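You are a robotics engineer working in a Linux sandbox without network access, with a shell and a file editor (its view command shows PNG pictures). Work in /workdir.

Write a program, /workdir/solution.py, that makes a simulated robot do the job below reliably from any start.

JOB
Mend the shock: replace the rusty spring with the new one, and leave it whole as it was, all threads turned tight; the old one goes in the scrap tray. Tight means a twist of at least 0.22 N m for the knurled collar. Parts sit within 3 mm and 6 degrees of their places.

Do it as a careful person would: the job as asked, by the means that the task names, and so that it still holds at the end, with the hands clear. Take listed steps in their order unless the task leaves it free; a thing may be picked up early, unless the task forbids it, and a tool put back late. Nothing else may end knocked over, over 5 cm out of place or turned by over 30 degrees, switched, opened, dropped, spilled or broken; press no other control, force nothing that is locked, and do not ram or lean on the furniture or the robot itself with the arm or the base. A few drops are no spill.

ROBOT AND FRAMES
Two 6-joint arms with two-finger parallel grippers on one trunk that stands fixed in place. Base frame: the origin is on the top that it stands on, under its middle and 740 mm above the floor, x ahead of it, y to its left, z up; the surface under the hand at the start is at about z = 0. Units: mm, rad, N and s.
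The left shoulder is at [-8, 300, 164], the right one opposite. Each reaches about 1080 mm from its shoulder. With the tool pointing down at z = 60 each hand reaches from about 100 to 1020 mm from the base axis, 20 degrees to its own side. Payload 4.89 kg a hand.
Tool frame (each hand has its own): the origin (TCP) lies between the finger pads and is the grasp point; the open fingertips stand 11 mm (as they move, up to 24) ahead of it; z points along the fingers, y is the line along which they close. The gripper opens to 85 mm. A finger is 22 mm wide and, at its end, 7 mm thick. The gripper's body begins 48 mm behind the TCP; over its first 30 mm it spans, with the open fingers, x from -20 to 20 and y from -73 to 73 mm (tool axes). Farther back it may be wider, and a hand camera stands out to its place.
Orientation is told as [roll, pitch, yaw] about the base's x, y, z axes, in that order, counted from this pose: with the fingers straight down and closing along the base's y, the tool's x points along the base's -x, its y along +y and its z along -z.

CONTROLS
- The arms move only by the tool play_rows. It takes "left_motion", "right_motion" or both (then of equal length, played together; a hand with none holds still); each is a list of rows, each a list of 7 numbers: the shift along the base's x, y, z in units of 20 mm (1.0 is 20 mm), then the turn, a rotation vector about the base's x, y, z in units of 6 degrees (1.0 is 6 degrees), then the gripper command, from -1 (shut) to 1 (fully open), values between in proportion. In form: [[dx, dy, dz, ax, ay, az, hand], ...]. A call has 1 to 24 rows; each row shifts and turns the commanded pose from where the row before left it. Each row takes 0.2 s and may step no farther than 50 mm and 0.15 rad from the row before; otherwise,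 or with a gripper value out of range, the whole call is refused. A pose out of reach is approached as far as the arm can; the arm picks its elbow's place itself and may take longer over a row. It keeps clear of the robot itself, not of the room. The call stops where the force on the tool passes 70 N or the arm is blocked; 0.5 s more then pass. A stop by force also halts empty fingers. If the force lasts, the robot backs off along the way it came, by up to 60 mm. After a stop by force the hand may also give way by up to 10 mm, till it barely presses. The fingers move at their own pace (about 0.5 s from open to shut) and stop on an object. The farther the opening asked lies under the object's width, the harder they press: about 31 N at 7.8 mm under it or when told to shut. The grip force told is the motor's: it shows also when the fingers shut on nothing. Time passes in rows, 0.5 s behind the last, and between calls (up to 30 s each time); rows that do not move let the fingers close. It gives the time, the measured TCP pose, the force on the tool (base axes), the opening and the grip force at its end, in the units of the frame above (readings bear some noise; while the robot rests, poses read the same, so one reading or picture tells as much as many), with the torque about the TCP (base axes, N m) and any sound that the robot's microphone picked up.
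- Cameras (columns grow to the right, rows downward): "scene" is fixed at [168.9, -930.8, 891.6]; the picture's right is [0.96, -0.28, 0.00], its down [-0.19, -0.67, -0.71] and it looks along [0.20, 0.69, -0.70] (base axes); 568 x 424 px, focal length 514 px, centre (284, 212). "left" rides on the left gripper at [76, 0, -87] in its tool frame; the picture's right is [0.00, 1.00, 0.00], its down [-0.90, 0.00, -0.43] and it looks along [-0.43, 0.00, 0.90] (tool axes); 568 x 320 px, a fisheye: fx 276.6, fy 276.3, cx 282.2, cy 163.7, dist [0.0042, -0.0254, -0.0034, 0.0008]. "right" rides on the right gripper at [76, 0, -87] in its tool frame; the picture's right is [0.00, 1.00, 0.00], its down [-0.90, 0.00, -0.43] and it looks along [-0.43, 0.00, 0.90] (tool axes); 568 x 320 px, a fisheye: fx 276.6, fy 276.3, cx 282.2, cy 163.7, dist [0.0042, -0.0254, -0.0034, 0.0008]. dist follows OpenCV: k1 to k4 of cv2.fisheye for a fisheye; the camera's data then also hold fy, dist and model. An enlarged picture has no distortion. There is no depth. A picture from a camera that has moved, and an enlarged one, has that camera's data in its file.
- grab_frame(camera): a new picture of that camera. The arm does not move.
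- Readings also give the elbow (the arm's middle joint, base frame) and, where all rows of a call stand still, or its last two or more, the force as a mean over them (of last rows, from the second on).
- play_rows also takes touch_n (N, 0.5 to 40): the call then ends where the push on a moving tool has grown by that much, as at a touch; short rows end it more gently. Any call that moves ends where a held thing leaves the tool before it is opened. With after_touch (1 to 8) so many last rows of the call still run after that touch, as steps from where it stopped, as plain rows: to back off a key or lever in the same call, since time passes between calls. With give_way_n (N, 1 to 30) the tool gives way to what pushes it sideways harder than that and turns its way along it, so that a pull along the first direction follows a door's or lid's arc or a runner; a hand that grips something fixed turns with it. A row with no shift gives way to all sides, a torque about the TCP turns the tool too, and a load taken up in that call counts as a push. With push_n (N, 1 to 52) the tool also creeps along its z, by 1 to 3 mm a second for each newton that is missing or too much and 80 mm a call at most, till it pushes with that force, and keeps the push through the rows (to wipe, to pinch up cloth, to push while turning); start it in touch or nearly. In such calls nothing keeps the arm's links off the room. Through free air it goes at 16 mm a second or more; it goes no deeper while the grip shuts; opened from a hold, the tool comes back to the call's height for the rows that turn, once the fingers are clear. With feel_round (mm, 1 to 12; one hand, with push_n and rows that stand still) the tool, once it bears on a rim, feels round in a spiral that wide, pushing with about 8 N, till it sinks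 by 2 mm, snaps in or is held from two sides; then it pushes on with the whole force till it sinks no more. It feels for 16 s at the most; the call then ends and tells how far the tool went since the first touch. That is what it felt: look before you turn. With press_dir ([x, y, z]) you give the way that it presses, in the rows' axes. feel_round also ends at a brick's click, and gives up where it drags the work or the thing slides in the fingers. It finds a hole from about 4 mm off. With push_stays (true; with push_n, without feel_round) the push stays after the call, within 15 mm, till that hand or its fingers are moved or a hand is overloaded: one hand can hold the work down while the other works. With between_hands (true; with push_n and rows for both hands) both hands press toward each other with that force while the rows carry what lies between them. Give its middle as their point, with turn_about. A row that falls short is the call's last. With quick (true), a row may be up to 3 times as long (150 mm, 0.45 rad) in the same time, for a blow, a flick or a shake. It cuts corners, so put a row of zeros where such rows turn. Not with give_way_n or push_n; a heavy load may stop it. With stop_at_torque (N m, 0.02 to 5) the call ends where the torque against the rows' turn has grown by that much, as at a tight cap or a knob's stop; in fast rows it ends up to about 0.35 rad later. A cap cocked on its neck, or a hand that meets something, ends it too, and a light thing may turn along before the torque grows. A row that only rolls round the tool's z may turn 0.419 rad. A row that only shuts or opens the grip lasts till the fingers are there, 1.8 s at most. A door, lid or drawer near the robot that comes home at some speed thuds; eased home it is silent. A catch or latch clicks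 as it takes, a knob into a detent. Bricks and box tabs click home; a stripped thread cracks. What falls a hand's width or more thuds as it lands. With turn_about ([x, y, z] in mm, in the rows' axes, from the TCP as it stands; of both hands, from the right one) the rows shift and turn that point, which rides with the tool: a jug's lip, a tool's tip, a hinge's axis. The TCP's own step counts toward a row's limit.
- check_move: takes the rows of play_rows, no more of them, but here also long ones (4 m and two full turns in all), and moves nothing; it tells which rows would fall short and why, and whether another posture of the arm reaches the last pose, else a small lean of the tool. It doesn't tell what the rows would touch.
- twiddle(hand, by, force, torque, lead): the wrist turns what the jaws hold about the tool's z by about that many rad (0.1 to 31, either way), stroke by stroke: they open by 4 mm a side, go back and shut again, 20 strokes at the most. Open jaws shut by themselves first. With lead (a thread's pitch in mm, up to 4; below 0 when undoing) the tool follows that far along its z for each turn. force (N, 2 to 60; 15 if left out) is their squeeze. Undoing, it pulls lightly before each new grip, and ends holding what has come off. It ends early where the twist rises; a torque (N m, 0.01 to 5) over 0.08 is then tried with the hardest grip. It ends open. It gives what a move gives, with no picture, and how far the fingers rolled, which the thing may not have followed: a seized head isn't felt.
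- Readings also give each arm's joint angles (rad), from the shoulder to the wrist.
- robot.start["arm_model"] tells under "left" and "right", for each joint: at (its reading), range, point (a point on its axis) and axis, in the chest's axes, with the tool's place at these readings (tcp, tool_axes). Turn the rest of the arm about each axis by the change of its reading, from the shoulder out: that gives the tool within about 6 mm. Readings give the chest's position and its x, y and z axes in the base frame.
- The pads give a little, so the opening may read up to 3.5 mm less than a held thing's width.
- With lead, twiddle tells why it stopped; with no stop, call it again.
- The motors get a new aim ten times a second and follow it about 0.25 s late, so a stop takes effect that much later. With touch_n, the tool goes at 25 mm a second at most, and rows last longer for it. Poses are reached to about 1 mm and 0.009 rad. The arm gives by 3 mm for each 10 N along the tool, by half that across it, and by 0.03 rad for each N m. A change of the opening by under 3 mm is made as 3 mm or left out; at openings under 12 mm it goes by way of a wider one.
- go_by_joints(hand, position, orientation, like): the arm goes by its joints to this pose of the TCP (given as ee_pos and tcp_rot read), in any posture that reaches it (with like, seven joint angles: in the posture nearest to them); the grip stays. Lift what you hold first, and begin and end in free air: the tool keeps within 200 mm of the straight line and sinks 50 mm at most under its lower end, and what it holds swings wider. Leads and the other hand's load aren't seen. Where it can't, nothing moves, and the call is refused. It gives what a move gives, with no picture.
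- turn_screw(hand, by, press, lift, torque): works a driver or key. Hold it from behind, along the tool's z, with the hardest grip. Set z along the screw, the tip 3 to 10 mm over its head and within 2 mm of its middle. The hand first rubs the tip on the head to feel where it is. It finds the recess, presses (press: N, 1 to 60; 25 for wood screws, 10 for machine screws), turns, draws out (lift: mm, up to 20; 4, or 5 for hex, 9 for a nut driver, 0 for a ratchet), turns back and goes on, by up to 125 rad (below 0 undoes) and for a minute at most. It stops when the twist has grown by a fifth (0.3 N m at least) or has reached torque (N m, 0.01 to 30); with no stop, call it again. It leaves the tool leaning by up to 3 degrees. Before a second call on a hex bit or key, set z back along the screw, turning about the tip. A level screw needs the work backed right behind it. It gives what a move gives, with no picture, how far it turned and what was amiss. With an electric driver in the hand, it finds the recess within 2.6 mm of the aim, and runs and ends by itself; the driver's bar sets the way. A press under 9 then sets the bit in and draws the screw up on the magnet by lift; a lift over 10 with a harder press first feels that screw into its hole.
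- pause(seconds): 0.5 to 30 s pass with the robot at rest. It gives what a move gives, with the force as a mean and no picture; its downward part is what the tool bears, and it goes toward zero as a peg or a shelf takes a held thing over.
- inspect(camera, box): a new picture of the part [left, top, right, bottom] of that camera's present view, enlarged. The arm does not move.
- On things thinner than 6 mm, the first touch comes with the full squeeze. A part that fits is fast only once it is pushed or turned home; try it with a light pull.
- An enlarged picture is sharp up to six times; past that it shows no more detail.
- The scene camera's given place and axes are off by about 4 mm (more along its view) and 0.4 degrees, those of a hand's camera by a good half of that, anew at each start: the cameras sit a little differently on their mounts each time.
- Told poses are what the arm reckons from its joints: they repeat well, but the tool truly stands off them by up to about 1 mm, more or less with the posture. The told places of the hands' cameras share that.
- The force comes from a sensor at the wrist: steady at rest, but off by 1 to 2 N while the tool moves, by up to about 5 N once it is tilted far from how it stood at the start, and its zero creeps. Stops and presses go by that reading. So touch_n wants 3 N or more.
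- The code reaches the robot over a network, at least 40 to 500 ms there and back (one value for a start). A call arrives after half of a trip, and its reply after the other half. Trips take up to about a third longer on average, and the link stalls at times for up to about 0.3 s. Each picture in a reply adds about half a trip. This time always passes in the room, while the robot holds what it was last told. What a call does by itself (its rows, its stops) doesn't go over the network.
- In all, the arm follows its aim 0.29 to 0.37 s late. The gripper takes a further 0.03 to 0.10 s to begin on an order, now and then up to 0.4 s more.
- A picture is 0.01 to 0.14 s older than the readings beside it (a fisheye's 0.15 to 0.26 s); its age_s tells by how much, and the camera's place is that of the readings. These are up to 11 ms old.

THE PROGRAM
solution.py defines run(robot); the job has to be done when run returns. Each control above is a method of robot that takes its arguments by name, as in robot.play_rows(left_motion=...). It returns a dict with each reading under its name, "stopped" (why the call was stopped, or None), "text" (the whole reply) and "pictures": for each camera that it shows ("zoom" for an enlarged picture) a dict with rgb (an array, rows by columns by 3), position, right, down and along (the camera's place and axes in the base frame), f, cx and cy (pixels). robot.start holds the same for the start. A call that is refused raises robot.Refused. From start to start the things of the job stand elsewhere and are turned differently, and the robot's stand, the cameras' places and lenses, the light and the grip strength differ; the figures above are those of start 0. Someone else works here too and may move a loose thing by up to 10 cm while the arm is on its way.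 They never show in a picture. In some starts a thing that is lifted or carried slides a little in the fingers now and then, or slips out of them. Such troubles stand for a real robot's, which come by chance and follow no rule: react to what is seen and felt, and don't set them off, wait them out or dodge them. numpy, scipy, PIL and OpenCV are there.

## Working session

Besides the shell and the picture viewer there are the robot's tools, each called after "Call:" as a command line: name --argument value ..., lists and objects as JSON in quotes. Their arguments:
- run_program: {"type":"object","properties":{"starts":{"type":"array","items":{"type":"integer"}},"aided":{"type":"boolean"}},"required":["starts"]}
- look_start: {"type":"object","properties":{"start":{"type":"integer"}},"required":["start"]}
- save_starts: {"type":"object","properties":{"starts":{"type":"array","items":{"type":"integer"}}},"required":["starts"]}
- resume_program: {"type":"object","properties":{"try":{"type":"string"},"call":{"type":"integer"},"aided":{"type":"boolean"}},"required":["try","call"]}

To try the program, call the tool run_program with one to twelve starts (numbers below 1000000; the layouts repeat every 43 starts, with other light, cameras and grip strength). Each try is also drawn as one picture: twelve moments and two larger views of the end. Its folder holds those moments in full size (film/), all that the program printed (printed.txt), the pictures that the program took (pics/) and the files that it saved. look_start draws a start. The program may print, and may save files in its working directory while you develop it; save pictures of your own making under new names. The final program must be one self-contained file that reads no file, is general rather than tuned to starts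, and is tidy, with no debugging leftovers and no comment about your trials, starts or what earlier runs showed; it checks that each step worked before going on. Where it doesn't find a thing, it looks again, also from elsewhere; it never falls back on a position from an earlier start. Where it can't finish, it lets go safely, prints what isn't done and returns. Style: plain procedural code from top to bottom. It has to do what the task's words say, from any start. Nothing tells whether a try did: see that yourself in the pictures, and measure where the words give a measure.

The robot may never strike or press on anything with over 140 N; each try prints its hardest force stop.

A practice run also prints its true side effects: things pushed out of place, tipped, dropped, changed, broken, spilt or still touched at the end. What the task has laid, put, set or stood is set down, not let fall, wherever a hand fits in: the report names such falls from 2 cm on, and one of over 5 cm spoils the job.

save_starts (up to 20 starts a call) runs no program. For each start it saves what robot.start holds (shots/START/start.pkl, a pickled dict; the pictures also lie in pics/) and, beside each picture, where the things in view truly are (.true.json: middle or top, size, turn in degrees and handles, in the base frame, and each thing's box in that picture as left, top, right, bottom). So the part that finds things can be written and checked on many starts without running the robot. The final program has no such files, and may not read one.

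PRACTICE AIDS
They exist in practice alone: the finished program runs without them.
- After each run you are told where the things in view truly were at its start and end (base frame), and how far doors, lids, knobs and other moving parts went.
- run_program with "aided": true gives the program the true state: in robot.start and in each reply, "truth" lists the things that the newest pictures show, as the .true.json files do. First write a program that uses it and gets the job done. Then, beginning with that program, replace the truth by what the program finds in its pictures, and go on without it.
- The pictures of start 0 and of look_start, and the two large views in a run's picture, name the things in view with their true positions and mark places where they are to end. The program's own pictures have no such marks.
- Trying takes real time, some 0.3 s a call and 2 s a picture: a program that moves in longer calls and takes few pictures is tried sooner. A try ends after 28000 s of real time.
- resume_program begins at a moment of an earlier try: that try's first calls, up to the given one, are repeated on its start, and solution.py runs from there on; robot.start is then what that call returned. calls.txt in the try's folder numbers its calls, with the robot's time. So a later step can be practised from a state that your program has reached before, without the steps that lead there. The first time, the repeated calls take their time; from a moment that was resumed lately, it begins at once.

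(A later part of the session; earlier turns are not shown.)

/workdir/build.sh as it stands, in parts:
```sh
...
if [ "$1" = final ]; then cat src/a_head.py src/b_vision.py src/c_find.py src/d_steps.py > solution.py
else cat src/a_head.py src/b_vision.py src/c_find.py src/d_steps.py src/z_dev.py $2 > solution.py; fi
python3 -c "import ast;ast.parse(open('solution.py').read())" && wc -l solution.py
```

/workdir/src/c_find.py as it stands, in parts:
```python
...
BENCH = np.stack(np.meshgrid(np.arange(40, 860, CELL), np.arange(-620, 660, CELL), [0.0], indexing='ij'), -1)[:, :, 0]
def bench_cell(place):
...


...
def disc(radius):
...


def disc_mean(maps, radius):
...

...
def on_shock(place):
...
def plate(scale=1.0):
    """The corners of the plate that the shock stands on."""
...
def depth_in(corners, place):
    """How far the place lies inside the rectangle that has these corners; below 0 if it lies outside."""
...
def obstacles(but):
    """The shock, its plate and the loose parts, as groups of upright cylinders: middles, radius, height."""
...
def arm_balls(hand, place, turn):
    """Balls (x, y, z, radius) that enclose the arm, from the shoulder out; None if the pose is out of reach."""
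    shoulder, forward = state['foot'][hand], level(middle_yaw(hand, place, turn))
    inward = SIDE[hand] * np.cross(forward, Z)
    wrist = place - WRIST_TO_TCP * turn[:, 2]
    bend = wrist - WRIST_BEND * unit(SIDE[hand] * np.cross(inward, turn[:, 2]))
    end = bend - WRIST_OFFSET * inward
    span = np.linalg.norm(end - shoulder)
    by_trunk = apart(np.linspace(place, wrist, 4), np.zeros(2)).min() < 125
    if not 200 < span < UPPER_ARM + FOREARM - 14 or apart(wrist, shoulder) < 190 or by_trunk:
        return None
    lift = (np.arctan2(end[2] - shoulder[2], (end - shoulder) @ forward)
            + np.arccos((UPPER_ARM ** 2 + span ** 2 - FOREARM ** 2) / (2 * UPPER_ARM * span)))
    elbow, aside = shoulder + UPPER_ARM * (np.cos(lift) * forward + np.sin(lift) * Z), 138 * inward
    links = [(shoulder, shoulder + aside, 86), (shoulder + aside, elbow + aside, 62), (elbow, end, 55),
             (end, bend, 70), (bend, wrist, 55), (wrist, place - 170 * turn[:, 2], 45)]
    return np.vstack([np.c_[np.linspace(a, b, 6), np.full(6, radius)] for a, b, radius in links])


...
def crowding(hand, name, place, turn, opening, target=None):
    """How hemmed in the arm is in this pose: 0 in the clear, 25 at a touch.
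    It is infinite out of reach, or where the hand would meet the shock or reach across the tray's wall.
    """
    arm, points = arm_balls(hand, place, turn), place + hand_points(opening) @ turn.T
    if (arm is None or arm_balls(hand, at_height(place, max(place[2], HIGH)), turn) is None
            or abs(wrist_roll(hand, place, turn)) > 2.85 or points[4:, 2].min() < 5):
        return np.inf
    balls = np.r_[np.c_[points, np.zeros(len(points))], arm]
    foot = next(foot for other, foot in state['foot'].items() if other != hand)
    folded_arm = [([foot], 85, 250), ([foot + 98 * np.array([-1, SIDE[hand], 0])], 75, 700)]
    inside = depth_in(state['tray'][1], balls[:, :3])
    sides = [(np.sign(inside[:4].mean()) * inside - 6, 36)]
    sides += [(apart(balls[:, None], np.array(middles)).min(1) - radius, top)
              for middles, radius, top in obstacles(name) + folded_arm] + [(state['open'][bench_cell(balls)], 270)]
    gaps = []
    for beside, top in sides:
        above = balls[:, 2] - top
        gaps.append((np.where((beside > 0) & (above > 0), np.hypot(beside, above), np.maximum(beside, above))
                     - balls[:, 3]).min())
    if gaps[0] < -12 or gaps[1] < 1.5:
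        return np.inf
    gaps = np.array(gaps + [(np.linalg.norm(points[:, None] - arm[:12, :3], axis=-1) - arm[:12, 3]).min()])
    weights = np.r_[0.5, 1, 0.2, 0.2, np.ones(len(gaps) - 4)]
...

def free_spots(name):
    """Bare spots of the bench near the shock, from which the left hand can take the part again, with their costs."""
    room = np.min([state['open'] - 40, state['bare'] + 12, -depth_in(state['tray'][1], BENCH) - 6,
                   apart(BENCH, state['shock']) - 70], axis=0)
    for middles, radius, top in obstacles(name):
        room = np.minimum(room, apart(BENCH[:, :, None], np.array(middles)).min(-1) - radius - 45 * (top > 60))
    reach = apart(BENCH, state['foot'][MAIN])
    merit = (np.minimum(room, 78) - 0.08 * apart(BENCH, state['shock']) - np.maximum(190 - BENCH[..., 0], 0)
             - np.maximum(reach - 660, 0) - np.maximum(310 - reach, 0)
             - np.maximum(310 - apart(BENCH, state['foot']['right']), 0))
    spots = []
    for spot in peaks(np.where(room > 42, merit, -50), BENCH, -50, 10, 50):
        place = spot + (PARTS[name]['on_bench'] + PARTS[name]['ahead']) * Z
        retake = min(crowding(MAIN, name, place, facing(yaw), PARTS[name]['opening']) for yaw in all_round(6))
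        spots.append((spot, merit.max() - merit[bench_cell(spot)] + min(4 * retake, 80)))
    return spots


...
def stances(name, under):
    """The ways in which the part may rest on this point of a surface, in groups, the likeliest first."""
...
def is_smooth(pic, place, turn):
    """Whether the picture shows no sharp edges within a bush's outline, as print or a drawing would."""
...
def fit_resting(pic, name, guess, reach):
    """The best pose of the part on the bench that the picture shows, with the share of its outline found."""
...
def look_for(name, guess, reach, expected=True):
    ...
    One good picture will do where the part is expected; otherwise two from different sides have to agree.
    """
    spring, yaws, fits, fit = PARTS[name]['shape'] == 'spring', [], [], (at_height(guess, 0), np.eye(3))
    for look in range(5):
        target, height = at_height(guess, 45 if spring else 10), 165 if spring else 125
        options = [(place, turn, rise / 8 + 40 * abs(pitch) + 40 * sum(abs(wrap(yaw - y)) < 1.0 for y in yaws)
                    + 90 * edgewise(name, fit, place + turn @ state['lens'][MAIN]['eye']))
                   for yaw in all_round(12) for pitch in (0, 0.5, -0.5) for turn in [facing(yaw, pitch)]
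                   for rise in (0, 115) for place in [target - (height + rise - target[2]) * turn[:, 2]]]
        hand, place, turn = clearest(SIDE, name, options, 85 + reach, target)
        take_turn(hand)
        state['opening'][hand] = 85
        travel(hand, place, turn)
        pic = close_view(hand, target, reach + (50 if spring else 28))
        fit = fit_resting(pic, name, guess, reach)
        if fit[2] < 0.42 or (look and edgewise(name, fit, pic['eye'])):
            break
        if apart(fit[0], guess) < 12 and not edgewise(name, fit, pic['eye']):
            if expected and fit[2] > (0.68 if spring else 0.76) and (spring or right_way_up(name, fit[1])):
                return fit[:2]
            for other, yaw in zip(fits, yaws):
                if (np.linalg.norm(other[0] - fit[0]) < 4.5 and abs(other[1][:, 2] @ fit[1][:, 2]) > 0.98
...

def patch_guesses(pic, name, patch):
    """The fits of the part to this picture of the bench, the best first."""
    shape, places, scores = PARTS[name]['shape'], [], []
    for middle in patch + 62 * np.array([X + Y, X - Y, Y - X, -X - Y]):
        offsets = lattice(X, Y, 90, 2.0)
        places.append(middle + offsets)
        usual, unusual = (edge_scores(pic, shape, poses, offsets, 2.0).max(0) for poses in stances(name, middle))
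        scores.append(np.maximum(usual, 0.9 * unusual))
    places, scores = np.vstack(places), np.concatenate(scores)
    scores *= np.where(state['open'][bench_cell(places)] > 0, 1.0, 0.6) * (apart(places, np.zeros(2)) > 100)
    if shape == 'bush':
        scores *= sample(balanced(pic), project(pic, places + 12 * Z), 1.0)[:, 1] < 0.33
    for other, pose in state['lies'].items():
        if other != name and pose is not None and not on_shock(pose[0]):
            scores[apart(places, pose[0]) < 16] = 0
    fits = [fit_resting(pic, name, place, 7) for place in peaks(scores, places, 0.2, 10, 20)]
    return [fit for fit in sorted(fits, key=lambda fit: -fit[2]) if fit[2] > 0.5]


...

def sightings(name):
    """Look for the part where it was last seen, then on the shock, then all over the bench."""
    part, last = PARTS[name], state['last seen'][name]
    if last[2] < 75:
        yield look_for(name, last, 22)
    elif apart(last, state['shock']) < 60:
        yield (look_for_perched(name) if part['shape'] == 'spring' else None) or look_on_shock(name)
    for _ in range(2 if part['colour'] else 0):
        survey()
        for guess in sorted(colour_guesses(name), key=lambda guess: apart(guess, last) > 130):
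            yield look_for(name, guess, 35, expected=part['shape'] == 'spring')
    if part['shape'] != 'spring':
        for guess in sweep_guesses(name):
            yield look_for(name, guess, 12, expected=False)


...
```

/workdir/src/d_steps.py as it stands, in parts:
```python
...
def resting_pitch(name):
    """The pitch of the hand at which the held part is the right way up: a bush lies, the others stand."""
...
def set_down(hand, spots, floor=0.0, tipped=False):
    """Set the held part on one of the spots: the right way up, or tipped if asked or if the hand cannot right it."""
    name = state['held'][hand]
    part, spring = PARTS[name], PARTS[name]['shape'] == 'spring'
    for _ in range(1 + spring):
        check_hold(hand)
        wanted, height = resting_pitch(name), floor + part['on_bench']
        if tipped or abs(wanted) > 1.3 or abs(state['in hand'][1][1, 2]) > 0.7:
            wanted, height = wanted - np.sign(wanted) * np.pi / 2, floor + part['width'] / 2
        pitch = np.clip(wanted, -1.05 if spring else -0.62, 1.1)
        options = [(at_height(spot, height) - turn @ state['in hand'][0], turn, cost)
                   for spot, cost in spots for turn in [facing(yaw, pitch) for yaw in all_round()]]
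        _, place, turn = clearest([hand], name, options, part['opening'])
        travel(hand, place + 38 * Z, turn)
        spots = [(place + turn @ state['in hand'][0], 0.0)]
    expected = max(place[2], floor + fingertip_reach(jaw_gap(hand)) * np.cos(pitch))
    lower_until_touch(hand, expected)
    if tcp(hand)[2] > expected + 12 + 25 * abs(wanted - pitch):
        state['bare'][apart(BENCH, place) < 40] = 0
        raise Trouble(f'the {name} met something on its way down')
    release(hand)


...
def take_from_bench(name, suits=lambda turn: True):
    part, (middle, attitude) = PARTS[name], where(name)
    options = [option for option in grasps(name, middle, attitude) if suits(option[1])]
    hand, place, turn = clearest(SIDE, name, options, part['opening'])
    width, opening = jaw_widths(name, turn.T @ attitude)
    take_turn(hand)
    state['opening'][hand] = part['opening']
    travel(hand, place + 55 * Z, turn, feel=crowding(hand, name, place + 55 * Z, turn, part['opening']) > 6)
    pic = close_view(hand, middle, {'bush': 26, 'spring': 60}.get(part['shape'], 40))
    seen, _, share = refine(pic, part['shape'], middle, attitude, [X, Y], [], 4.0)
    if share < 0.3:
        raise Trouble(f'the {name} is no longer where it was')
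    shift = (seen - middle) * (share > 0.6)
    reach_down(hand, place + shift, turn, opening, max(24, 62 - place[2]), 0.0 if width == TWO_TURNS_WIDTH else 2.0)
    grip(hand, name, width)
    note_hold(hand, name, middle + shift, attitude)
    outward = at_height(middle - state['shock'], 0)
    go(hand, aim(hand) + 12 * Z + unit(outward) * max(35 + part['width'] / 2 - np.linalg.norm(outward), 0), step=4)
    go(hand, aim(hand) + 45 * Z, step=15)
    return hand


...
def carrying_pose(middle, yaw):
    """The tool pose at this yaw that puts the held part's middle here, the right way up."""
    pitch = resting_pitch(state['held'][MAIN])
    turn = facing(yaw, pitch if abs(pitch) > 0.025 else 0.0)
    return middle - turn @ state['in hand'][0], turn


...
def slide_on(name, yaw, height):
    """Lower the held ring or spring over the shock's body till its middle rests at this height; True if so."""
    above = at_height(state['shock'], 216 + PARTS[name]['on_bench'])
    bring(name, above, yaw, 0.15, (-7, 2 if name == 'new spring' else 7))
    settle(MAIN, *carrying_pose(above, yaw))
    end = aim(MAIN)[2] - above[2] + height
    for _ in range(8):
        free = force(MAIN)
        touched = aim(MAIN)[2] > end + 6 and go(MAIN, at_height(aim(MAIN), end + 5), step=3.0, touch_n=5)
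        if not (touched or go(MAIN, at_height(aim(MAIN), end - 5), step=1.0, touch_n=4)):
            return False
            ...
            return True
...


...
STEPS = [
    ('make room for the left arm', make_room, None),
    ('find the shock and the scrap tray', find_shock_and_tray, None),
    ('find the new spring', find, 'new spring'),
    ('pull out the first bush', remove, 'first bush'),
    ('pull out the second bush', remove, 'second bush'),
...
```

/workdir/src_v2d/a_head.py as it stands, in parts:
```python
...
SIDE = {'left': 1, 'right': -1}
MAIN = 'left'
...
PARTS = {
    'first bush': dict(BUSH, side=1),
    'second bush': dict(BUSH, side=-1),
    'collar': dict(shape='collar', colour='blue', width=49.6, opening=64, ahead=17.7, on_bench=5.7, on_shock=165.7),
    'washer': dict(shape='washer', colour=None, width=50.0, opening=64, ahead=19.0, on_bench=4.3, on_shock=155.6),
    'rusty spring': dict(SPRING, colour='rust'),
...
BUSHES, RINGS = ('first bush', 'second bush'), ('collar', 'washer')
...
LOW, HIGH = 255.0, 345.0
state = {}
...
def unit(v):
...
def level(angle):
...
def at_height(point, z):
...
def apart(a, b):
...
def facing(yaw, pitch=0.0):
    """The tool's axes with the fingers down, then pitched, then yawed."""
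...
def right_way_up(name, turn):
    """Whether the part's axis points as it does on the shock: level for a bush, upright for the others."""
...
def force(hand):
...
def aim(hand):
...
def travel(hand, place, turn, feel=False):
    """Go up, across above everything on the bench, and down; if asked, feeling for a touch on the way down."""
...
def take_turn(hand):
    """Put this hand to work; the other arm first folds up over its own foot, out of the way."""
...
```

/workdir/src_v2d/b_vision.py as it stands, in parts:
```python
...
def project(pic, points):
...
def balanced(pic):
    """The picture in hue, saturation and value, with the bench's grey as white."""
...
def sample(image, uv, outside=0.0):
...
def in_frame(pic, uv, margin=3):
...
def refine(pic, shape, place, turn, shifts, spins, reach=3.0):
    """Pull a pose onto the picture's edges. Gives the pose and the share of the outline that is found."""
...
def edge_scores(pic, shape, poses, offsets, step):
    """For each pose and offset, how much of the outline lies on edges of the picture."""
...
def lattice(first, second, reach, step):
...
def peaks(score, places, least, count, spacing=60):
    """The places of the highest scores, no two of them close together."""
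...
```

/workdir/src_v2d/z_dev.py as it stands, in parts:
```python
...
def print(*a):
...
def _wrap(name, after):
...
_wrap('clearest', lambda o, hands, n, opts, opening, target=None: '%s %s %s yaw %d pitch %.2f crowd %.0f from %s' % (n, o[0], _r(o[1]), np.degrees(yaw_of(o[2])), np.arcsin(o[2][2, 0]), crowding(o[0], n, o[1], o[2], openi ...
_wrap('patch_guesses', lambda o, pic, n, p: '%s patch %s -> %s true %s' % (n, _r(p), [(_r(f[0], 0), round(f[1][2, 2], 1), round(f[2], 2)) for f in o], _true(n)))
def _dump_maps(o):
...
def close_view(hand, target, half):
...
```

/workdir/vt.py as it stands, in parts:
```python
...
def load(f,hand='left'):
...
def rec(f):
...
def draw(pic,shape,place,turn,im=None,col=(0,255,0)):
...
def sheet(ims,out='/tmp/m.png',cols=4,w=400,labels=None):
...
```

```bash
cd /workdir && mkdir -p src_v1 && cp src/[a-d]_*.py src_v1/ && cat /tmp/ed.py && grep -n "^def " src/*.py | grep -E "patch_guesses|sweep_guesses|look_for|arm_balls|crowding|set_down|take_from_bench|slide_on|carrying_pose" | cut -c1-100
python3 - <<'E'
exec(open('/tmp/ed.py').read())
import glob
def where(s):
    r=[f for f in sorted(glob.glob('src/[a-d]_*.py')) if s in open(f).read()]
    assert len(r)==1,(s,r); return r[0]
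def rep(a,b): 
    f=where(a); t=open(f).read(); assert t.count(a)==1,a; open(f,'w').write(t.replace(a,b))
def span(a,b,new):
    f=where(a); t=open(f).read(); i=t.index(a); j=t.index(b,i); open(f,'w').write(t[:i]+new+t[j:])
rep("by_trunk = apart(np.linspace(place, wrist, 4), np.zeros(2)).min() < 125",
    "by_trunk = apart(np.linspace(place - 50 * turn[:, 2], wrist, 4), np.zeros(2)).min() < 98")
rep("    folded_arm = [([foot], 85, 250), ([foot + 98 * np.array([-1, SIDE[hand], 0])], 75, 700)]\n",
    "    folded_arm = [([foot], 85, 250), ([foot + 98 * np.array([-1, SIDE[hand], 0])], 75, 700)]\n"
    "    trunk = [([np.zeros(3)], 55, 60), ([np.zeros(3)], 25, 250)]\n")
rep("""              for middles, radius, top in obstacles(name) + folded_arm] + [(state['open'][bench_cell(balls)], 270)]
""","""              for middles, radius, top in obstacles(name) + folded_arm + trunk]
    sides += [(state['open'][bench_cell(balls)], 270)]
""")
rep('''def free_spots(name):''','''def approach(hand, name, place, turn, opening):
    """Travel to a pose over the bench, feeling for a touch on the way down if something may be in the way."""
    travel(hand, place, turn, feel=crowding(hand, name, place, turn, opening) > 6)


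def free_spots(name):''')
rep("for rise in (0, 115) for place in","for rise in (0, 115, 225) for place in")
rep("""        state['opening'][hand] = 85
        travel(hand, place, turn)
        pic = close_view(hand, target, reach + (50 if spring else 28))""",
"""        state['opening'][hand] = 85
        approach(hand, name, place, turn, 85)
        pic = close_view(hand, target, reach + (50 if spring else 28))""")
rep("        travel(hand, place + 38 * Z, turn)\n","        approach(hand, name, place + 38 * Z, turn, part['width'])\n")
rep("    travel(hand, place + 55 * Z, turn, feel=crowding(hand, name, place + 55 * Z, turn, part['opening']) > 6)\n",
    "    approach(hand, name, place + 55 * Z, turn, part['opening'])\n")
rep("""    end = aim(MAIN)[2] - above[2] + height
    for _ in range(8):
        free = force(MAIN)
""","""    end, free = aim(MAIN)[2] - above[2] + height, force(MAIN)
    for _ in range(8):
""")
rep("""    pitch = resting_pitch(state['held'][MAIN])
    turn = facing(yaw, pitch if abs(pitch) > 0.025 else 0.0)
""","""    name = state['held'][MAIN]
    pitch = resting_pitch(name)
    turn = facing(yaw, pitch if abs(pitch) > 0.025 or name == 'new spring' else 0.0)
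""")
span("def patch_guesses(","def sightings(",'''def likenesses(pic, name, middle):
    """Fits of the part to what most resembles it in this picture of the bench."""
    shape, offsets = PARTS[name]['shape'], lattice(X, Y, 86, 2.0)
    usual, unusual = (edge_scores(pic, shape, poses, offsets, 2.0).max(0) for poses in stances(name, middle))
    places, scores = middle + offsets, np.maximum(usual, 0.9 * unusual)
    scores *= np.where(state['open'][bench_cell(places)] > 0, 1.0, 0.6) * (apart(places, np.zeros(2)) > 58)
    if shape == 'bush':
        scores *= sample(balanced(pic), project(pic, places + 12 * Z), 1.0)[:, 1] < 0.33
    for other, pose in state['lies'].items():
        if other != name and pose is not None and not on_shock(pose[0]):
            scores[apart(places, pose[0]) < 16] = 0
    return [fit_resting(pic, name, place, 7) for place in peaks(scores, places, 0.2, 4, 20)]


def sweep_guesses(name):
    """Go over the bench patch by patch, the nearest first, and yield places that look like the part.

    Weak likenesses, and those that lie in what the bench held from the start, come last.
    """
    start, doubtful = at_height(state['last seen'][name], 0), []
    patches = [p for p in start + lattice(X, Y, 850, 170.0) if 30 < p[0] < 720 and abs(p[1]) < 620]
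    yaw = (0.0, np.pi / 2, -np.pi / 2)[state['sweeps'] % 3]
    state['sweeps'] += 1
    for patch in sorted(patches, key=lambda p: apart(p, start)):
        hand = take_turn(MAIN)
        out = at_height(np.maximum(patch, [220, -600, 0]) - state['foot'][hand], 0)
        over = state['foot'][hand] + unit(out) * np.clip(np.linalg.norm(out), 300, 760)
        state['opening'][hand] = 85
        travel(hand, at_height(over, HIGH), facing(yaw))
        fits = [fit for middle in patch + 58 * np.array([X + Y, X - Y, Y - X, -X - Y])
                for fit in likenesses(close_view(hand, middle, 80), name, middle) if fit[2] > 0.5]
        for place, turn, share in sorted(fits, key=lambda fit: -fit[2]):
            if state['open'][bench_cell(place)] > 0 and share > (0.5 if right_way_up(name, turn) else 0.7):
                yield place
            else:
                doubtful.append((share + 0.2 * right_way_up(name, turn), place))
    yield from (place for _, place in sorted(doubtful, key=lambda guess: -guess[0])[:6])


''')
t=open('src/z_dev.py').read().replace("_wrap('patch_guesses'","_wrap('likenesses'"); open('src/z_dev.py','w').write(t)
E
grep -n likenesses src/z_dev.py | cut -c1-260
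cat > src/x_sweep.py <<'E'

_rng = np.random.default_rng(); _free = free_spots; _K = [0]
def free_spots(name):
    room = np.minimum(state['open'], state['bare'] + 30)
    cand = BENCH[(room > 34) & (BENCH[..., 0] > 130) & (apart(BENCH, state['foot'][MAIN]) < 720)]
    for n, p in state['lies'].items():
        if p is not None and not on_shock(p[0]) and n != name: cand = cand[apart(cand, p[0]) > 75]
    dp, dt = -depth_in(plate(), cand), -depth_in(state['tray'][1], cand)
    r = 30 if name in BUSHES else 42
    ok = (dp > r - 5) & (dt > r)
    _K[0] += 1
    if _K[0] % 2: sel = ok & (dp < r + 10)
    else: sel = ok & ((dt < r + 8) | (state['open'][bench_cell(cand)] < 50)) & (apart(cand, state['shock']) < 330)
    cand = cand[sel]
    return [(cand[i], 0.0) for i in _rng.choice(len(cand), 2)]
def _sweeps(_):
    for name in ('first bush', 'second bush', 'washer'):
        lies = state['lies'][name]; state['lies'][name] = None
        start = at_height(lies[0], 0) + 95 * level(_rng.uniform(0, 6.28)); start[0] = max(start[0], 60)
        patches = [p for p in start + lattice(X, Y, 850, 170.0) if 30 < p[0] < 720 and abs(p[1]) < 620]
        yaw = (0.0, np.pi / 2, -np.pi / 2)[state['sweeps'] % 3]; state['sweeps'] += 1
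        for patch in sorted(patches, key=lambda p: apart(p, start))[:3]:
            hand = MAIN
            out = at_height(np.maximum(patch, [220, -600, 0]) - state['foot'][hand], 0)
            over = state['foot'][hand] + unit(out) * np.clip(np.linalg.norm(out), 300, 760)
            state['opening'][hand] = 85
            travel(hand, at_height(over, HIGH), facing(yaw))
            for middle in patch + 58 * np.array([X + Y, X - Y, Y - X, -X - Y]):
                close_view(hand, middle, 80)
        state['lies'][name] = lies
    pickle.dump(state['lies'], open('lies.pkl', 'wb'))
STEPS[7:] = [('sweeps', _sweeps, None)]
E
./build.sh dev src/x_sweep.py
```

```text
def sub(f,a,b):
    f='/workdir/src/'+f
    s=open(f).read(); assert s.count(a)==1,(f,a,s.count(a)); open(f,'w').write(s.replace(a,b))
def between(f,a,b,new):
    f='/workdir/src/'+f
    s=open(f).read(); i=s.index(a); j=s.index(b,i+1); open(f,'w').write(s[:i]+new+s[j:])
src/c_find.py:140:def arm_balls(hand, place, turn):
src/c_find.py:173:def crowding(hand, name, place, turn, opening, target=None):
src/c_find.py:409:def look_for(name, guess, reach, expected=True):
src/c_find.py:476:def look_for_perched(name):
src/c_find.py:490:def patch_guesses(pic, name, patch):
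src/c_find.py:509:def sweep_guesses(name):
src/d_steps.py:92:def set_down(hand, spots, floor=0.0, tipped=False):
src/d_steps.py:220:def take_from_bench(name, suits=lambda turn: True):
src/d_steps.py:408:def carrying_pose(middle, yaw):
src/d_steps.py:424:def slide_on(name, yaw, height):
src/x_scen.py:25:def set_down(hand, spots, floor=0.0, tipped=False):
59:_wrap('likenesses', lambda o, pic, n, p: '%s patch %s -> %s true %s' % (n, _r(p), [(_r(f[0], 0), round(f[1][2, 2], 1), round(f[2], 2)) for f in o], _true(n)))
1836 solution.py
```

Call:
run_program --starts '[206,3,7,12,19,26,33,38]' --aided true

```text
start 206: the program ran to its end; ended at 284 s after 191 calls; force stops 0; side effects: none; picture: runs/050_start206/film.png
truly, at the start (base frame, mm): new spring middle [198.0, -162.0, 48.0], turned 110.0 degrees; nylon washer middle [250.0, -50.0, 155.0], turned -90.0 degrees; knurled collar middle [250.0, -50.0, 166.0], turned -90.0 degrees; eye bush middle [250.0, -39.0, 195.0], turned 90.0 degrees; eye bush middle [250.0, -61.0, 195.0], turned 90.0 degrees; rusty spring middle [250.0, -50.0, 104.0], turned -90.0 degrees; shock scrap top [330.0, 230.0, 4.0], turned -90.0 degrees; leaflet middle [536.0, -226.0, 133.0], turned -94.0 degrees
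truly, at the end (base frame, mm): new spring middle [198.0, -162.0, 48.0], turned 110.0 degrees; nylon washer middle [315.0, 104.0, 5.0], turned 179.0 degrees; knurled collar middle [159.0, -8.0, 6.0], turned 64.0 degrees; eye bush middle [326.0, -15.0, 10.0], turned -60.0 degrees; eye bush middle [462.0, 9.0, 10.0], turned -165.0 degrees; rusty spring middle [250.0, -50.0, 104.0], turned -90.0 degrees; shock scrap top [330.0, 230.0, 4.0], turned -90.0 degrees; scrap tray middle [330.0, 230.0, 18.0], turned -90.0 degrees
The shock is mended and the rusty spring is in the scrap tray.

start 3: the program ran to its end; ended at 365 s after 188 calls; force stops 0; side effects: none; picture: runs/050_start3/film.png
truly, at the start (base frame, mm): new spring middle [266.0, -205.0, 48.0], turned -119.0 degrees; nylon washer middle [250.0, -50.0, 155.0], turned -90.0 degrees; knurled collar middle [250.0, -50.0, 166.0], turned -90.0 degrees; eye bush middle [250.0, -39.0, 195.0], turned 90.0 degrees; eye bush middle [250.0, -61.0, 195.0], turned 90.0 degrees; rusty spring middle [250.0, -50.0, 104.0], turned -90.0 degrees; shock scrap top [330.0, 230.0, 4.0], turned -90.0 degrees; leaflet middle [643.0, -266.0, 133.0], turned -79.0 degrees; scrap tray middle [330.0, 230.0, 18.0], turned -90.0 degrees
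truly, at the end (base frame, mm): new spring middle [266.0, -205.0, 48.0], turned -119.0 degrees; nylon washer middle [268.0, 109.0, 5.0], turned -165.0 degrees; knurled collar middle [338.0, -28.0, 6.0], turned -56.0 degrees; eye bush middle [243.0, 33.0, 10.0], turned 0.0 degrees; eye bush middle [571.0, -17.0, 10.0], turned 15.0 degrees; rusty spring middle [250.0, -50.0, 104.0], turned -90.0 degrees; shock scrap top [330.0, 230.0, 4.0], turned -90.0 degrees; scrap tray middle [330.0, 230.0, 18.0], turned -90.0 degrees
The shock is mended and the rusty spring is in the scrap tray.

start 7: the program ran to its end; ended at 351 s after 192 calls; force stops 0; side effects: none; picture: runs/050_start7/film.png
truly, at the start (base frame, mm): new spring middle [365.0, -274.0, 48.0], turned 94.0 degrees; nylon washer middle [350.0, -50.0, 155.0], turned -90.0 degrees; knurled collar middle [350.0, -50.0, 166.0], turned -90.0 degrees; eye bush middle [350.0, -39.0, 195.0], turned 90.0 degrees; eye bush middle [350.0, -61.0, 195.0], turned 90.0 degrees; rusty spring middle [350.0, -50.0, 104.0], turned -90.0 degrees; shock scrap top [430.0, 230.0, 4.0], turned -90.0 degrees; leaflet middle [677.0, -260.0, 133.0], turned -70.0 degrees; scrap tray middle [430.0, 230.0, 18.0], turned -90.0 degrees
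truly, at the end (base frame, mm): new spring middle [365.0, -274.0, 48.0], turned 94.0 degrees; nylon washer middle [255.0, -128.0, 5.0], turned -105.0 degrees; knurled collar middle [531.0, -40.0, 6.0], turned 49.0 degrees; eye bush middle [284.0, 34.0, 10.0], turned -135.0 degrees; eye bush middle [338.0, 114.0, 10.0], turned -75.0 degrees; rusty spring middle [350.0, -50.0, 104.0], turned -90.0 degrees; shock scrap top [430.0, 230.0, 4.0], turned -90.0 degrees
Trying to take off the collar: there is no room to work with the collar.
The shock is mended and the rusty spring is in the scrap tray.

start 12: the program ran to its end; ended at 302 s after 194 calls; force stops 0; side effects: none; picture: runs/050_start12/film.png
truly, at the start (base frame, mm): new spring middle [213.0, -148.0, 48.0], turned 75.0 degrees; nylon washer middle [250.0, -50.0, 155.0], turned -90.0 degrees; knurled collar middle [250.0, -50.0, 166.0], turned -90.0 degrees; eye bush middle [250.0, -39.0, 195.0], turned 90.0 degrees; eye bush middle [250.0, -61.0, 195.0], turned 90.0 degrees; rusty spring middle [250.0, -50.0, 104.0], turned -90.0 degrees; shock scrap top [330.0, 230.0, 4.0], turned -90.0 degrees; leaflet middle [532.0, -303.0, 133.0], turned -102.0 degrees; scrap tray middle [330.0, 230.0, 18.0], turned -90.0 degrees
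truly, at the end (base frame, mm): new spring middle [213.0, -148.0, 48.0], turned 75.0 degrees; nylon washer middle [440.0, 176.0, 5.0], turned -105.0 degrees; knurled collar middle [302.0, 47.0, 6.0], turned -41.0 degrees; eye bush middle [192.0, 39.0, 10.0], turned 45.0 degrees; eye bush middle [468.0, -43.0, 10.0], turned 30.0 degrees; rusty spring middle [250.0, -50.0, 104.0], turned -90.0 degrees; shock scrap top [330.0, 230.0, 4.0], turned -90.0 degrees; scrap tray middle [330.0, 230.0, 18.0], turned -90.0 degrees
The shock is mended and the rusty spring is in the scrap tray.

start 19: the program ran to its end; ended at 298 s after 187 calls; force stops 0; side effects: none; picture: runs/050_start19/film.png
truly, at the start (base frame, mm): new spring middle [194.0, -213.0, 48.0], turned 79.0 degrees; nylon washer middle [350.0, -150.0, 155.0], turned -90.0 degrees; knurled collar middle [350.0, -150.0, 166.0], turned -90.0 degrees; eye bush middle [350.0, -139.0, 195.0], turned 90.0 degrees; eye bush middle [350.0, -161.0, 195.0], turned 90.0 degrees; rusty spring middle [350.0, -150.0, 104.0], turned -90.0 degrees; shock scrap top [430.0, 130.0, 4.0], turned -90.0 degrees; leaflet middle [585.0, -412.0, 133.0], turned -111.0 degrees; scrap tray middle [430.0, 130.0, 18.0], turned -90.0 degrees
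truly, at the end (base frame, mm): new spring middle [194.0, -213.0, 48.0], turned 79.0 degrees; nylon washer middle [317.0, 155.0, 5.0], turned -90.0 degrees; knurled collar middle [255.0, -141.0, 6.0], turned 94.0 degrees; eye bush middle [275.0, -57.0, 10.0], turned 45.0 degrees; eye bush middle [337.0, 14.0, 10.0], turned 105.0 degrees; rusty spring middle [350.0, -150.0, 104.0], turned -90.0 degrees; shock scrap top [430.0, 130.0, 4.0], turned -90.0 degrees
The shock is mended and the rusty spring is in the scrap tray.

start 26: the program ran to its end; ended at 378 s after 201 calls; force stops 0; side effects: none; picture: runs/050_start26/film.png
truly, at the start (base frame, mm): new spring middle [395.0, 282.0, 48.0], turned -175.0 degrees; nylon washer middle [350.0, 150.0, 155.0], turned -90.0 degrees; knurled collar middle [350.0, 150.0, 166.0], turned -90.0 degrees; eye bush middle [350.0, 161.0, 195.0], turned 90.0 degrees; eye bush middle [350.0, 139.0, 195.0], turned 90.0 degrees; rusty spring middle [350.0, 150.0, 104.0], turned -90.0 degrees; shock scrap top [430.0, 430.0, 4.0], turned -90.0 degrees; scrap tray middle [430.0, 430.0, 18.0], turned -90.0 degrees
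truly, at the end (base frame, mm): new spring middle [395.0, 282.0, 48.0], turned -175.0 degrees; nylon washer middle [529.0, 103.0, 5.0], turned 113.0 degrees; knurled collar middle [529.0, -18.0, 6.0], turned -93.0 degrees; eye bush middle [531.0, 423.0, 10.0], turned -106.0 degrees; eye bush middle [280.0, 169.0, 10.0], turned -105.0 degrees; rusty spring middle [350.0, 150.0, 104.0], turned -90.0 degrees; shock scrap top [430.0, 430.0, 4.0], turned -90.0 degrees
Trying to pull out the first bush: there is no room to work with the first bush.
Trying to lift off the washer: there is no room to work with the washer.
The shock is mended and the rusty spring is in the scrap tray.

start 33: the program ran to its end; ended at 309 s after 195 calls; force stops 0; side effects: none; picture: runs/050_start33/film.png
truly, at the start (base frame, mm): new spring middle [487.0, -154.0, 48.0], turned 119.0 degrees; nylon washer middle [350.0, -50.0, 155.0], turned -90.0 degrees; knurled collar middle [350.0, -50.0, 166.0], turned -90.0 degrees; eye bush middle [350.0, -39.0, 195.0], turned 90.0 degrees; eye bush middle [350.0, -61.0, 195.0], turned 90.0 degrees; rusty spring middle [350.0, -50.0, 104.0], turned -90.0 degrees; shock scrap top [430.0, 230.0, 4.0], turned -90.0 degrees; leaflet middle [694.0, -233.0, 133.0], turned -104.0 degrees; scrap tray middle [430.0, 230.0, 18.0], turned -90.0 degrees
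truly, at the end (base frame, mm): new spring middle [487.0, -154.0, 48.0], turned 119.0 degrees; nylon washer middle [643.0, 36.0, 5.0], turned 30.0 degrees; knurled collar middle [283.0, 57.0, 6.0], turned 68.0 degrees; eye bush middle [270.0, -75.0, 10.0], turned 75.0 degrees; eye bush middle [335.0, 274.0, 10.0], turned 90.0 degrees; rusty spring middle [350.0, -50.0, 104.0], turned -90.0 degrees; shock scrap top [430.0, 230.0, 4.0], turned -90.0 degrees
The shock is mended and the rusty spring is in the scrap tray.

start 38: the program ran to its end; ended at 310 s after 197 calls; force stops 0; side effects: none; picture: runs/050_start38/film.png
truly, at the start (base frame, mm): new spring middle [333.0, -161.0, 48.0], turned -52.0 degrees; nylon washer middle [350.0, -50.0, 155.0], turned -90.0 degrees; knurled collar middle [350.0, -50.0, 166.0], turned -90.0 degrees; eye bush middle [350.0, -39.0, 195.0], turned 90.0 degrees; eye bush middle [350.0, -61.0, 195.0], turned 90.0 degrees; rusty spring middle [350.0, -50.0, 104.0], turned -90.0 degrees; shock scrap top [430.0, 230.0, 4.0], turned -90.0 degrees; leaflet middle [603.0, -200.0, 133.0], turned -90.0 degrees; scrap tray middle [430.0, 230.0, 18.0], turned -90.0 degrees
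truly, at the end (base frame, mm): new spring middle [333.0, -161.0, 48.0], turned -52.0 degrees; nylon washer middle [437.0, 31.0, 5.0], turned -105.0 degrees; knurled collar middle [544.0, 107.0, 6.0], turned 20.0 degrees; eye bush middle [271.0, -87.0, 10.0], turned 75.0 degrees; eye bush middle [292.0, 35.0, 10.0], turned -135.0 degrees; rusty spring middle [350.0, -50.0, 104.0], turned -90.0 degrees; shock scrap top [430.0, 230.0, 4.0], turned -90.0 degrees
Trying to pull out the second bush: the second bush met something on its way down.
The shock is mended and the rusty spring is in the scrap tray.
```

```bash
cd /workdir && cp final_v1.py.bak solution.py; nproc; cat > /tmp/t2.py <<'E'
exec(open('vt.py').read())
from multiprocessing import Pool
import time
def one(f):
    r=rec(f)
    if r['caller']!='_sweeps': return None
    d=f.rsplit('/',1)[0]
    state.update(pickle.load(open(d+'/maps.pkl','rb'))); state.update(r['state'])
    lies=pickle.load(open(d+'/lies.pkl','rb')); name=r['locals']['name']; mid=r['locals']['middle']
    t0=time.process_time()
    fits=likenesses(r['pic'],name,mid)
    true=lies[name][0]
    return f,name,float(apart(true,mid)),[(float(apart(x[0],true)),round(x[2],2),right_way_up(name,x[1]),float(state['open'][bench_cell(x[0])]),x[0].round().tolist()) for x in fits],time.process_time()-t0
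if __name__=='__main__':
    cv2.setNumThreads(1)
    with Pool(8) as p: R=[x for x in p.map(one,sorted(glob.glob('runs/050_*/view_*.pkl')),4) if x]
    pickle.dump(R,open('/tmp/R.pkl','wb'))
    for kind in ('bush','washer'):
        S=[r for r in R if kind in r[1]]
        T=[(max([x[1] for x in r[3] if x[0]<8],default=0),round(r[2]),r[0][9:-4]) for r in S if r[2]<75]
        print(kind,'true shares',sorted(t[0] for t in T)); print([t for t in T if t[0]<0.6])
        F=sorted([(x[1],x[2],x[3]>0,x[4],r[0][9:-4]) for r in S for x in r[3] if x[0]>=12 and x[1]>0.5],reverse=True)
        print('false',len(F),'of',len(S),'pics'); print(F[:14]); print('cpu',np.mean([r[4] for r in S]))
E
OMP_NUM_THREADS=1 python3 /tmp/t2.py
```

```text
2
bush true shares [0, 0, 0, 0, 0, 0, 0, 0.39, 0.4, 0.44, 0.46, 0.46, 0.47, 0.48, 0.48, 0.49, 0.49, 0.5, 0.57, 0.58, 0.59, 0.63, 0.63, 0.64, 0.65, 0.67, 0.68, 0.69, 0.7, 0.7, 0.81, 0.82, 0.83, 0.85]
[(0.49, 69, 'start12/view_0150'), (0.58, 68, 'start12/view_0151'), (0.49, 61, 'start12/view_0157'), (0.5, 60, 'start12/view_0158'), (0.46, 55, 'start12/view_0167'), (0, 44, 'start19/view_0145'), (0.4, 26, 'start206/view_0148'), (0.39, 69, 'start206/view_0152'), (0, 44, 'start206/view_0165'), (0, 36, 'start206/view_0169'), (0.57, 18, 'start26/view_0158'), (0.48, 58, 'start26/view_0162'), (0, 13, 'start26/view_0175'), (0, 46, 'start26/view_0179'), (0.46, 70, 'start3/view_0157'), (0, 22, 'start3/view_0161'), (0.48, 64, 'start3/view_0169'), (0.44, 51, 'start38/view_0169'), (0.59, 42, 'start38/view_0173'), (0.47, 59, 'start7/view_0150'), (0, 72, 'start7/view_0159')]
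false 19 of 192 pics
[(0.71, True, False, [680.0, -219.0, 13.0], 'start12/view_0170'), (0.6, True, False, [563.0, -252.0, 11.0], 'start3/view_0167'), (0.59, True, True, [427.0, -286.0, 9.0], 'start12/view_0173'), (0.57, True, False, [543.0, -183.0, 10.0], 'start206/view_0168'), (0.56, True, False, [582.0, -259.0, 9.0], 'start12/view_0171'), (0.55, True, False, [674.0, -255.0, 11.0], 'start12/view_0171'), (0.54, True, False, [563.0, -250.0, 7.0], 'start3/view_0166'), (0.53, True, True, [310.0, -4.0, 17.0], 'start38/view_0173'), (0.53, True, False, [739.0, -118.0, 12.0], 'start3/view_0160'), (0.53, True, False, [693.0, -152.0, 9.0], 'start12/view_0170'), (0.52, True, True, [575.0, -84.0, 8.0], 'start12/view_0168'), (0.52, True, True, [514.0, -78.0, 9.0], 'start3/view_0170'), (0.52, True, False, [649.0, -202.0, 13.0], 'start3/view_0164'), (0.52, True, False, [521.0, -92.0, 9.0], 'start206/view_0168')]
cpu 2.145091922473958
washer true shares [0.77, 0.78, 0.81, 0.84, 0.84, 0.87, 0.87, 0.88, 0.88, 0.9]
[]
false 53 of 96 pics
[(0.82, False, True, [336.0, 149.0, 26.0], 'start206/view_0177'), (0.73, False, True, [226.0, -53.0, 33.0], 'start3/view_0185'), (0.71, False, False, [668.0, -15.0, 30.0], 'start33/view_0182'), (0.7, False, False, [500.0, -85.0, 29.0], 'start12/view_0186'), (0.68, False, False, [532.0, 4.0, 25.0], 'start38/view_0183'), (0.67, False, True, [507.0, -336.0, 21.0], 'start38/view_0189'), (0.63, False, True, [306.0, -3.0, 33.0], 'start38/view_0195'), (0.63, False, False, [650.0, 26.0, 24.0], 'start26/view_0188'), (0.63, False, False, [578.0, -72.0, 28.0], 'start26/view_0194'), (0.62, False, True, [396.0, -68.0, 32.0], 'start38/view_0186'), (0.61, False, True, [397.0, 130.0, 32.0], 'start26/view_0199'), (0.61, False, True, [306.0, -52.0, 30.0], 'start38/view_0193'),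 (0.61, False, True, [203.0, -75.0, 25.0], 'start206/view_0188'), (0.59, False, False, [509.0, -168.0, 27.0], 'start38/view_0184')]
cpu 2.8732144554895833
```

```bash
cd /workdir && cat > /tmp/t3.py <<'E'
exec(open('vt.py').read())
L='start12/view_0150 start12/view_0167 start19/view_0145 start206/view_0148 start206/view_0165 start206/view_0169 start26/view_0175 start26/view_0179 start3/view_0161 start38/view_0169 start7/view_0150 start7/view_0159'.split()
ims=[];labs=[]
for l in L:
    f='runs/050_'+l+'.pkl'; r=rec(f); d=f.rsplit('/',1)[0]
    state.update(pickle.load(open(d+'/maps.pkl','rb'))); state.update(r['state'])
    name=r['locals']['name']; p,t=pickle.load(open(d+'/lies.pkl','rb'))[name]; pic=r['pic']
    fit=refine(pic,'bush',p,t,[X,Y],[Z])
    im=draw(pic,'bush',fit[0],fit[1]); raw=pic['rgb'].astype(np.uint8)
    u,v=project(pic,p).astype(int); h=55
    crop=lambda a: np.pad(a,((200,200),(200,200),(0,0)))[v+200-h:v+200+h,u+200-h:u+200+h]
    ims+= [crop(raw),crop(im)]; labs+=[l[5:],'%.2f sm %s sc %.1f'%(fit[2],is_smooth(pic,*fit[:2]),pic['f'][0]/np.linalg.norm(p-pic['eye']))]
sheet(ims,cols=6,w=250,labels=labs)
E
python3 /tmp/t3.py
```

```text
(no output)
```

View /tmp/m.png

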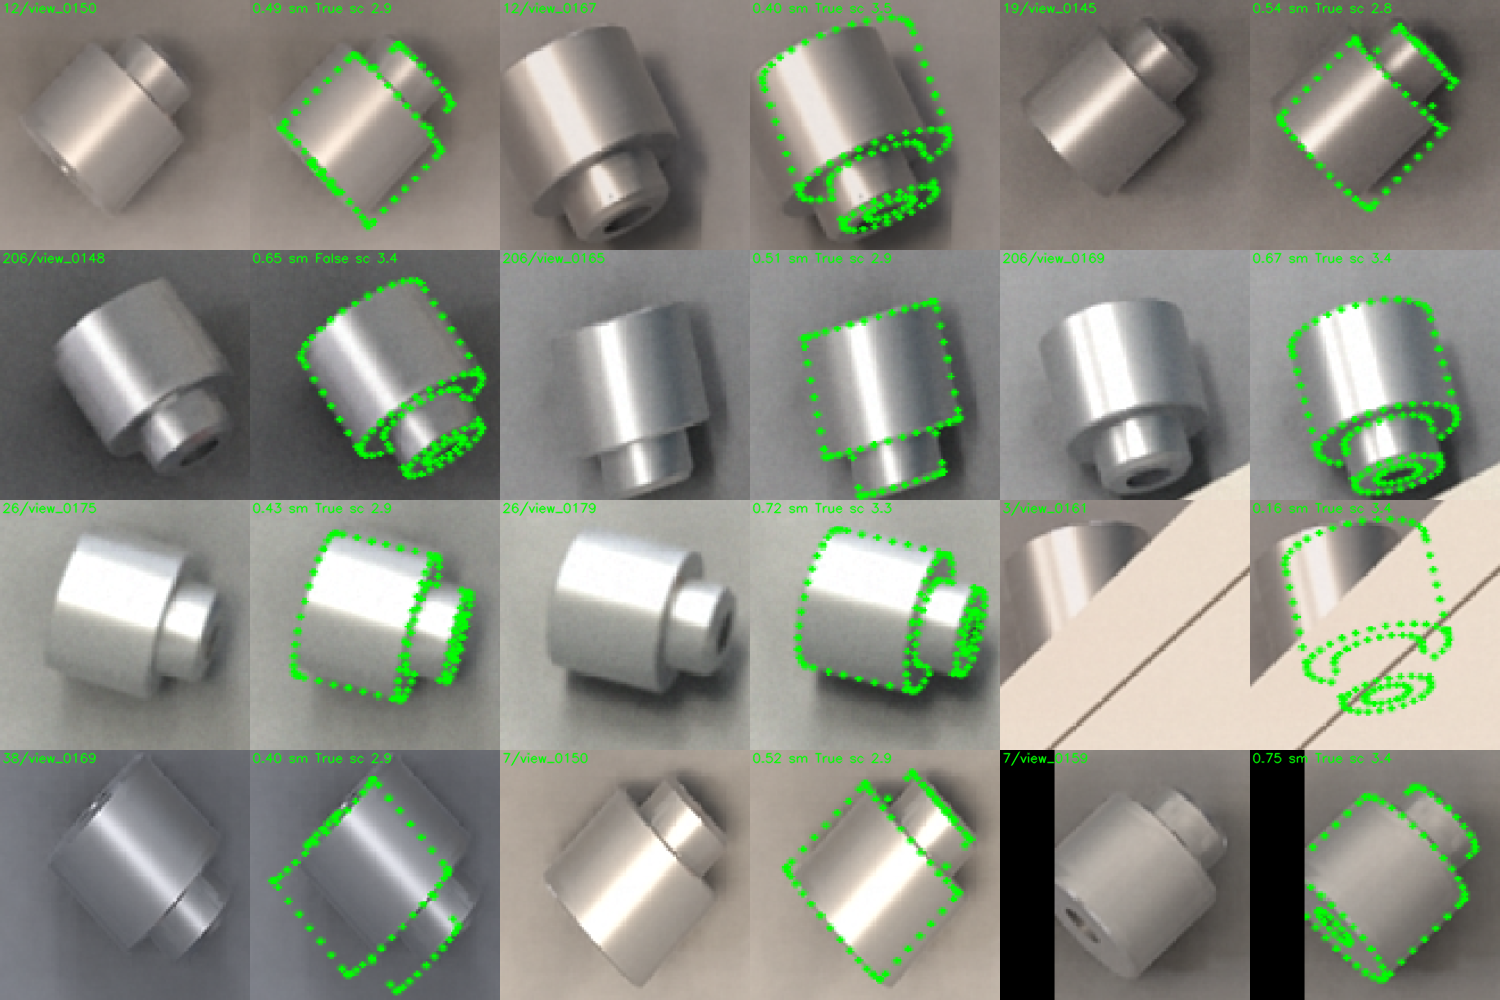

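```bash
cd /workdir && cat > /tmp/t4.py <<'E'
exec(open('vt.py').read())
def specks(pic, T=0.035, k=3.0, sat=0.3, ri=12, ro=28):
    hsv = balanced(pic)
    scale = pic['f'][0] / pic['eye'][2]
    shade = np.log(cv2.GaussianBlur(hsv[..., 2], (0, 0), 0.4*scale) + 0.1)
    slope = scale * np.hypot(cv2.Sobel(shade, cv2.CV_32F, 1, 0), cv2.Sobel(shade, cv2.CV_32F, 0, 1)) / 8
    n=int(3*scale)|1
    grey = cv2.erode((hsv[..., 1] < sat).astype(np.float32), np.ones((n, n)))
    busy = cv2.GaussianBlur(np.clip(slope / T - 0.5, 0, 1) * grey, (0, 0), 1.5*scale)
    busy = sample(busy, project(pic, BENCH + 10 * Z))[None]
    a,b,c=[disc_mean(busy,r)[0] for r in (ri,18,ro)]
    nb,nc=disc(18).sum(),disc(ro).sum()
    return a - k*(c*nc-b*nb)/(nc-nb)
D=[]
for f in sorted(glob.glob('runs/050_*/view_*.pkl')):
    r=rec(f)
    if r['caller']!='_sweeps': continue
    d=f.rsplit('/',1)[0]; balanced(r['pic']); r['pic'].pop('rgb')
    r['pic']['rgb']=r['pic']['hsv']
    lies=pickle.load(open(d+'/lies.pkl','rb'))
    D.append((f[9:-4],r['pic'],r['locals']['middle'],lies,pickle.load(open(d+'/maps.pkl','rb'))))
def ev(show=False,**kw):
    T=[];F=[]
    for f,pic,mid,lies,m in D:
        s=specks(pic,**kw)*(apart(BENCH,mid)<86)
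        bs=[lies[b][0] for b in BUSHES]
        for b in bs:
            if apart(b,mid)<70 and in_frame(pic,project(pic,b),20): T.append((round(float(s[apart(BENCH,b)<9].max()),2),f))
        for p in peaks(s,BENCH,0.15,5,20):
            if min(apart(p,b) for b in bs)>14 and apart(p,lies['washer'][0])>30 and m['open'][bench_cell(p)]>0: F.append((round(float(s[bench_cell(p)]),2),f,p[:2].tolist()))
    T.sort();F.sort(reverse=True)
    print(kw,'n',len(T),'true pct',np.percentile([t[0] for t in T],[5,10,20,50]).round(2),'false',len(F),[x[0] for x in F[:30:3]])
    if show: print(T[:14]); print(F[:14])
ev(True)
for kw in (dict(T=0.02),dict(T=0.05),dict(k=1.5),dict(k=1.5,T=0.05),dict(k=1.5,ri=8),dict(k=2,T=0.025,ri=8),dict(k=1,T=0.035)): ev(**kw)
E
OMP_NUM_THREADS=1 python3 /tmp/t4.py
```

```text
{} n 51 true pct [0.36 0.46 0.53 0.67] false 126 [0.49, 0.39, 0.36, 0.31, 0.3, 0.29, 0.28, 0.26, 0.25, 0.25]
[(0.2, 'start3/view_0161'), (0.3, 'start33/view_0162'), (0.34, 'start206/view_0148'), (0.39, 'start206/view_0152'), (0.43, 'start206/view_0169'), (0.46, 'start3/view_0185'), (0.47, 'start206/view_0165'), (0.49, 'start26/view_0183'), (0.51, 'start7/view_0158'), (0.52, 'start38/view_0153'), (0.53, 'start3/view_0145'), (0.53, 'start38/view_0154'), (0.54, 'start26/view_0175'), (0.55, 'start26/view_0158')]
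[(0.49, 'start206/view_0155', [200.0, -164.0]), (0.43, 'start26/view_0165', [396.0, 284.0]), (0.39, 'start7/view_0169', [368.0, -276.0]), (0.39, 'start19/view_0166', [192.0, -208.0]), (0.37, 'start26/view_0172', [376.0, 340.0]), (0.37, 'start206/view_0154', [204.0, -160.0]), (0.36, 'start3/view_0181', [252.0, 24.0]), (0.35, 'start206/view_0184', [228.0, -168.0]), (0.33, 'start26/view_0164', [396.0, 284.0]), (0.31, 'start38/view_0194', [308.0, -52.0]), (0.31, 'start206/view_0180', [216.0, -48.0]), (0.3, 'start7/view_0170', [320.0, -52.0]), (0.3, 'start38/view_0186', [368.0, -180.0]), (0.3, 'start12/view_0157', [272.0, 148.0])]
{'T': 0.02} n 51 true pct [0.14 0.21 0.25 0.41] false 142 [0.62, 0.48, 0.42, 0.4, 0.38, 0.35, 0.35, 0.34, 0.32, 0.3]
{'T': 0.05} n 51 true pct [0.4  0.46 0.49 0.59] false 79 [0.36, 0.32, 0.3, 0.29, 0.28, 0.28, 0.26, 0.26, 0.25, 0.24]
{'k': 1.5} n 51 true pct [0.5  0.59 0.62 0.71] false 284 [0.51, 0.43, 0.42, 0.4, 0.38, 0.37, 0.36, 0.35, 0.34, 0.33]
{'k': 1.5, 'T': 0.05} n 51 true pct [0.47 0.5  0.53 0.6 ] false 160 [0.44, 0.39, 0.35, 0.34, 0.32, 0.32, 0.32, 0.31, 0.3, 0.3]
{'k': 1.5, 'ri': 8} n 51 true pct [0.57 0.61 0.68 0.78] false 489 [0.62, 0.57, 0.55, 0.52, 0.51, 0.5, 0.49, 0.47, 0.47, 0.46]
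{'k': 2, 'T': 0.025, 'ri': 8} n 51 true pct [0.45 0.53 0.57 0.72] false 508 [0.68, 0.65, 0.6, 0.56, 0.55, 0.51, 0.49, 0.48, 0.48, 0.47]
{'k': 1, 'T': 0.035} n 51 true pct [0.56 0.62 0.64 0.72] false 373 [0.51, 0.47, 0.45, 0.43, 0.41, 0.4, 0.39, 0.38, 0.37, 0.36]
```

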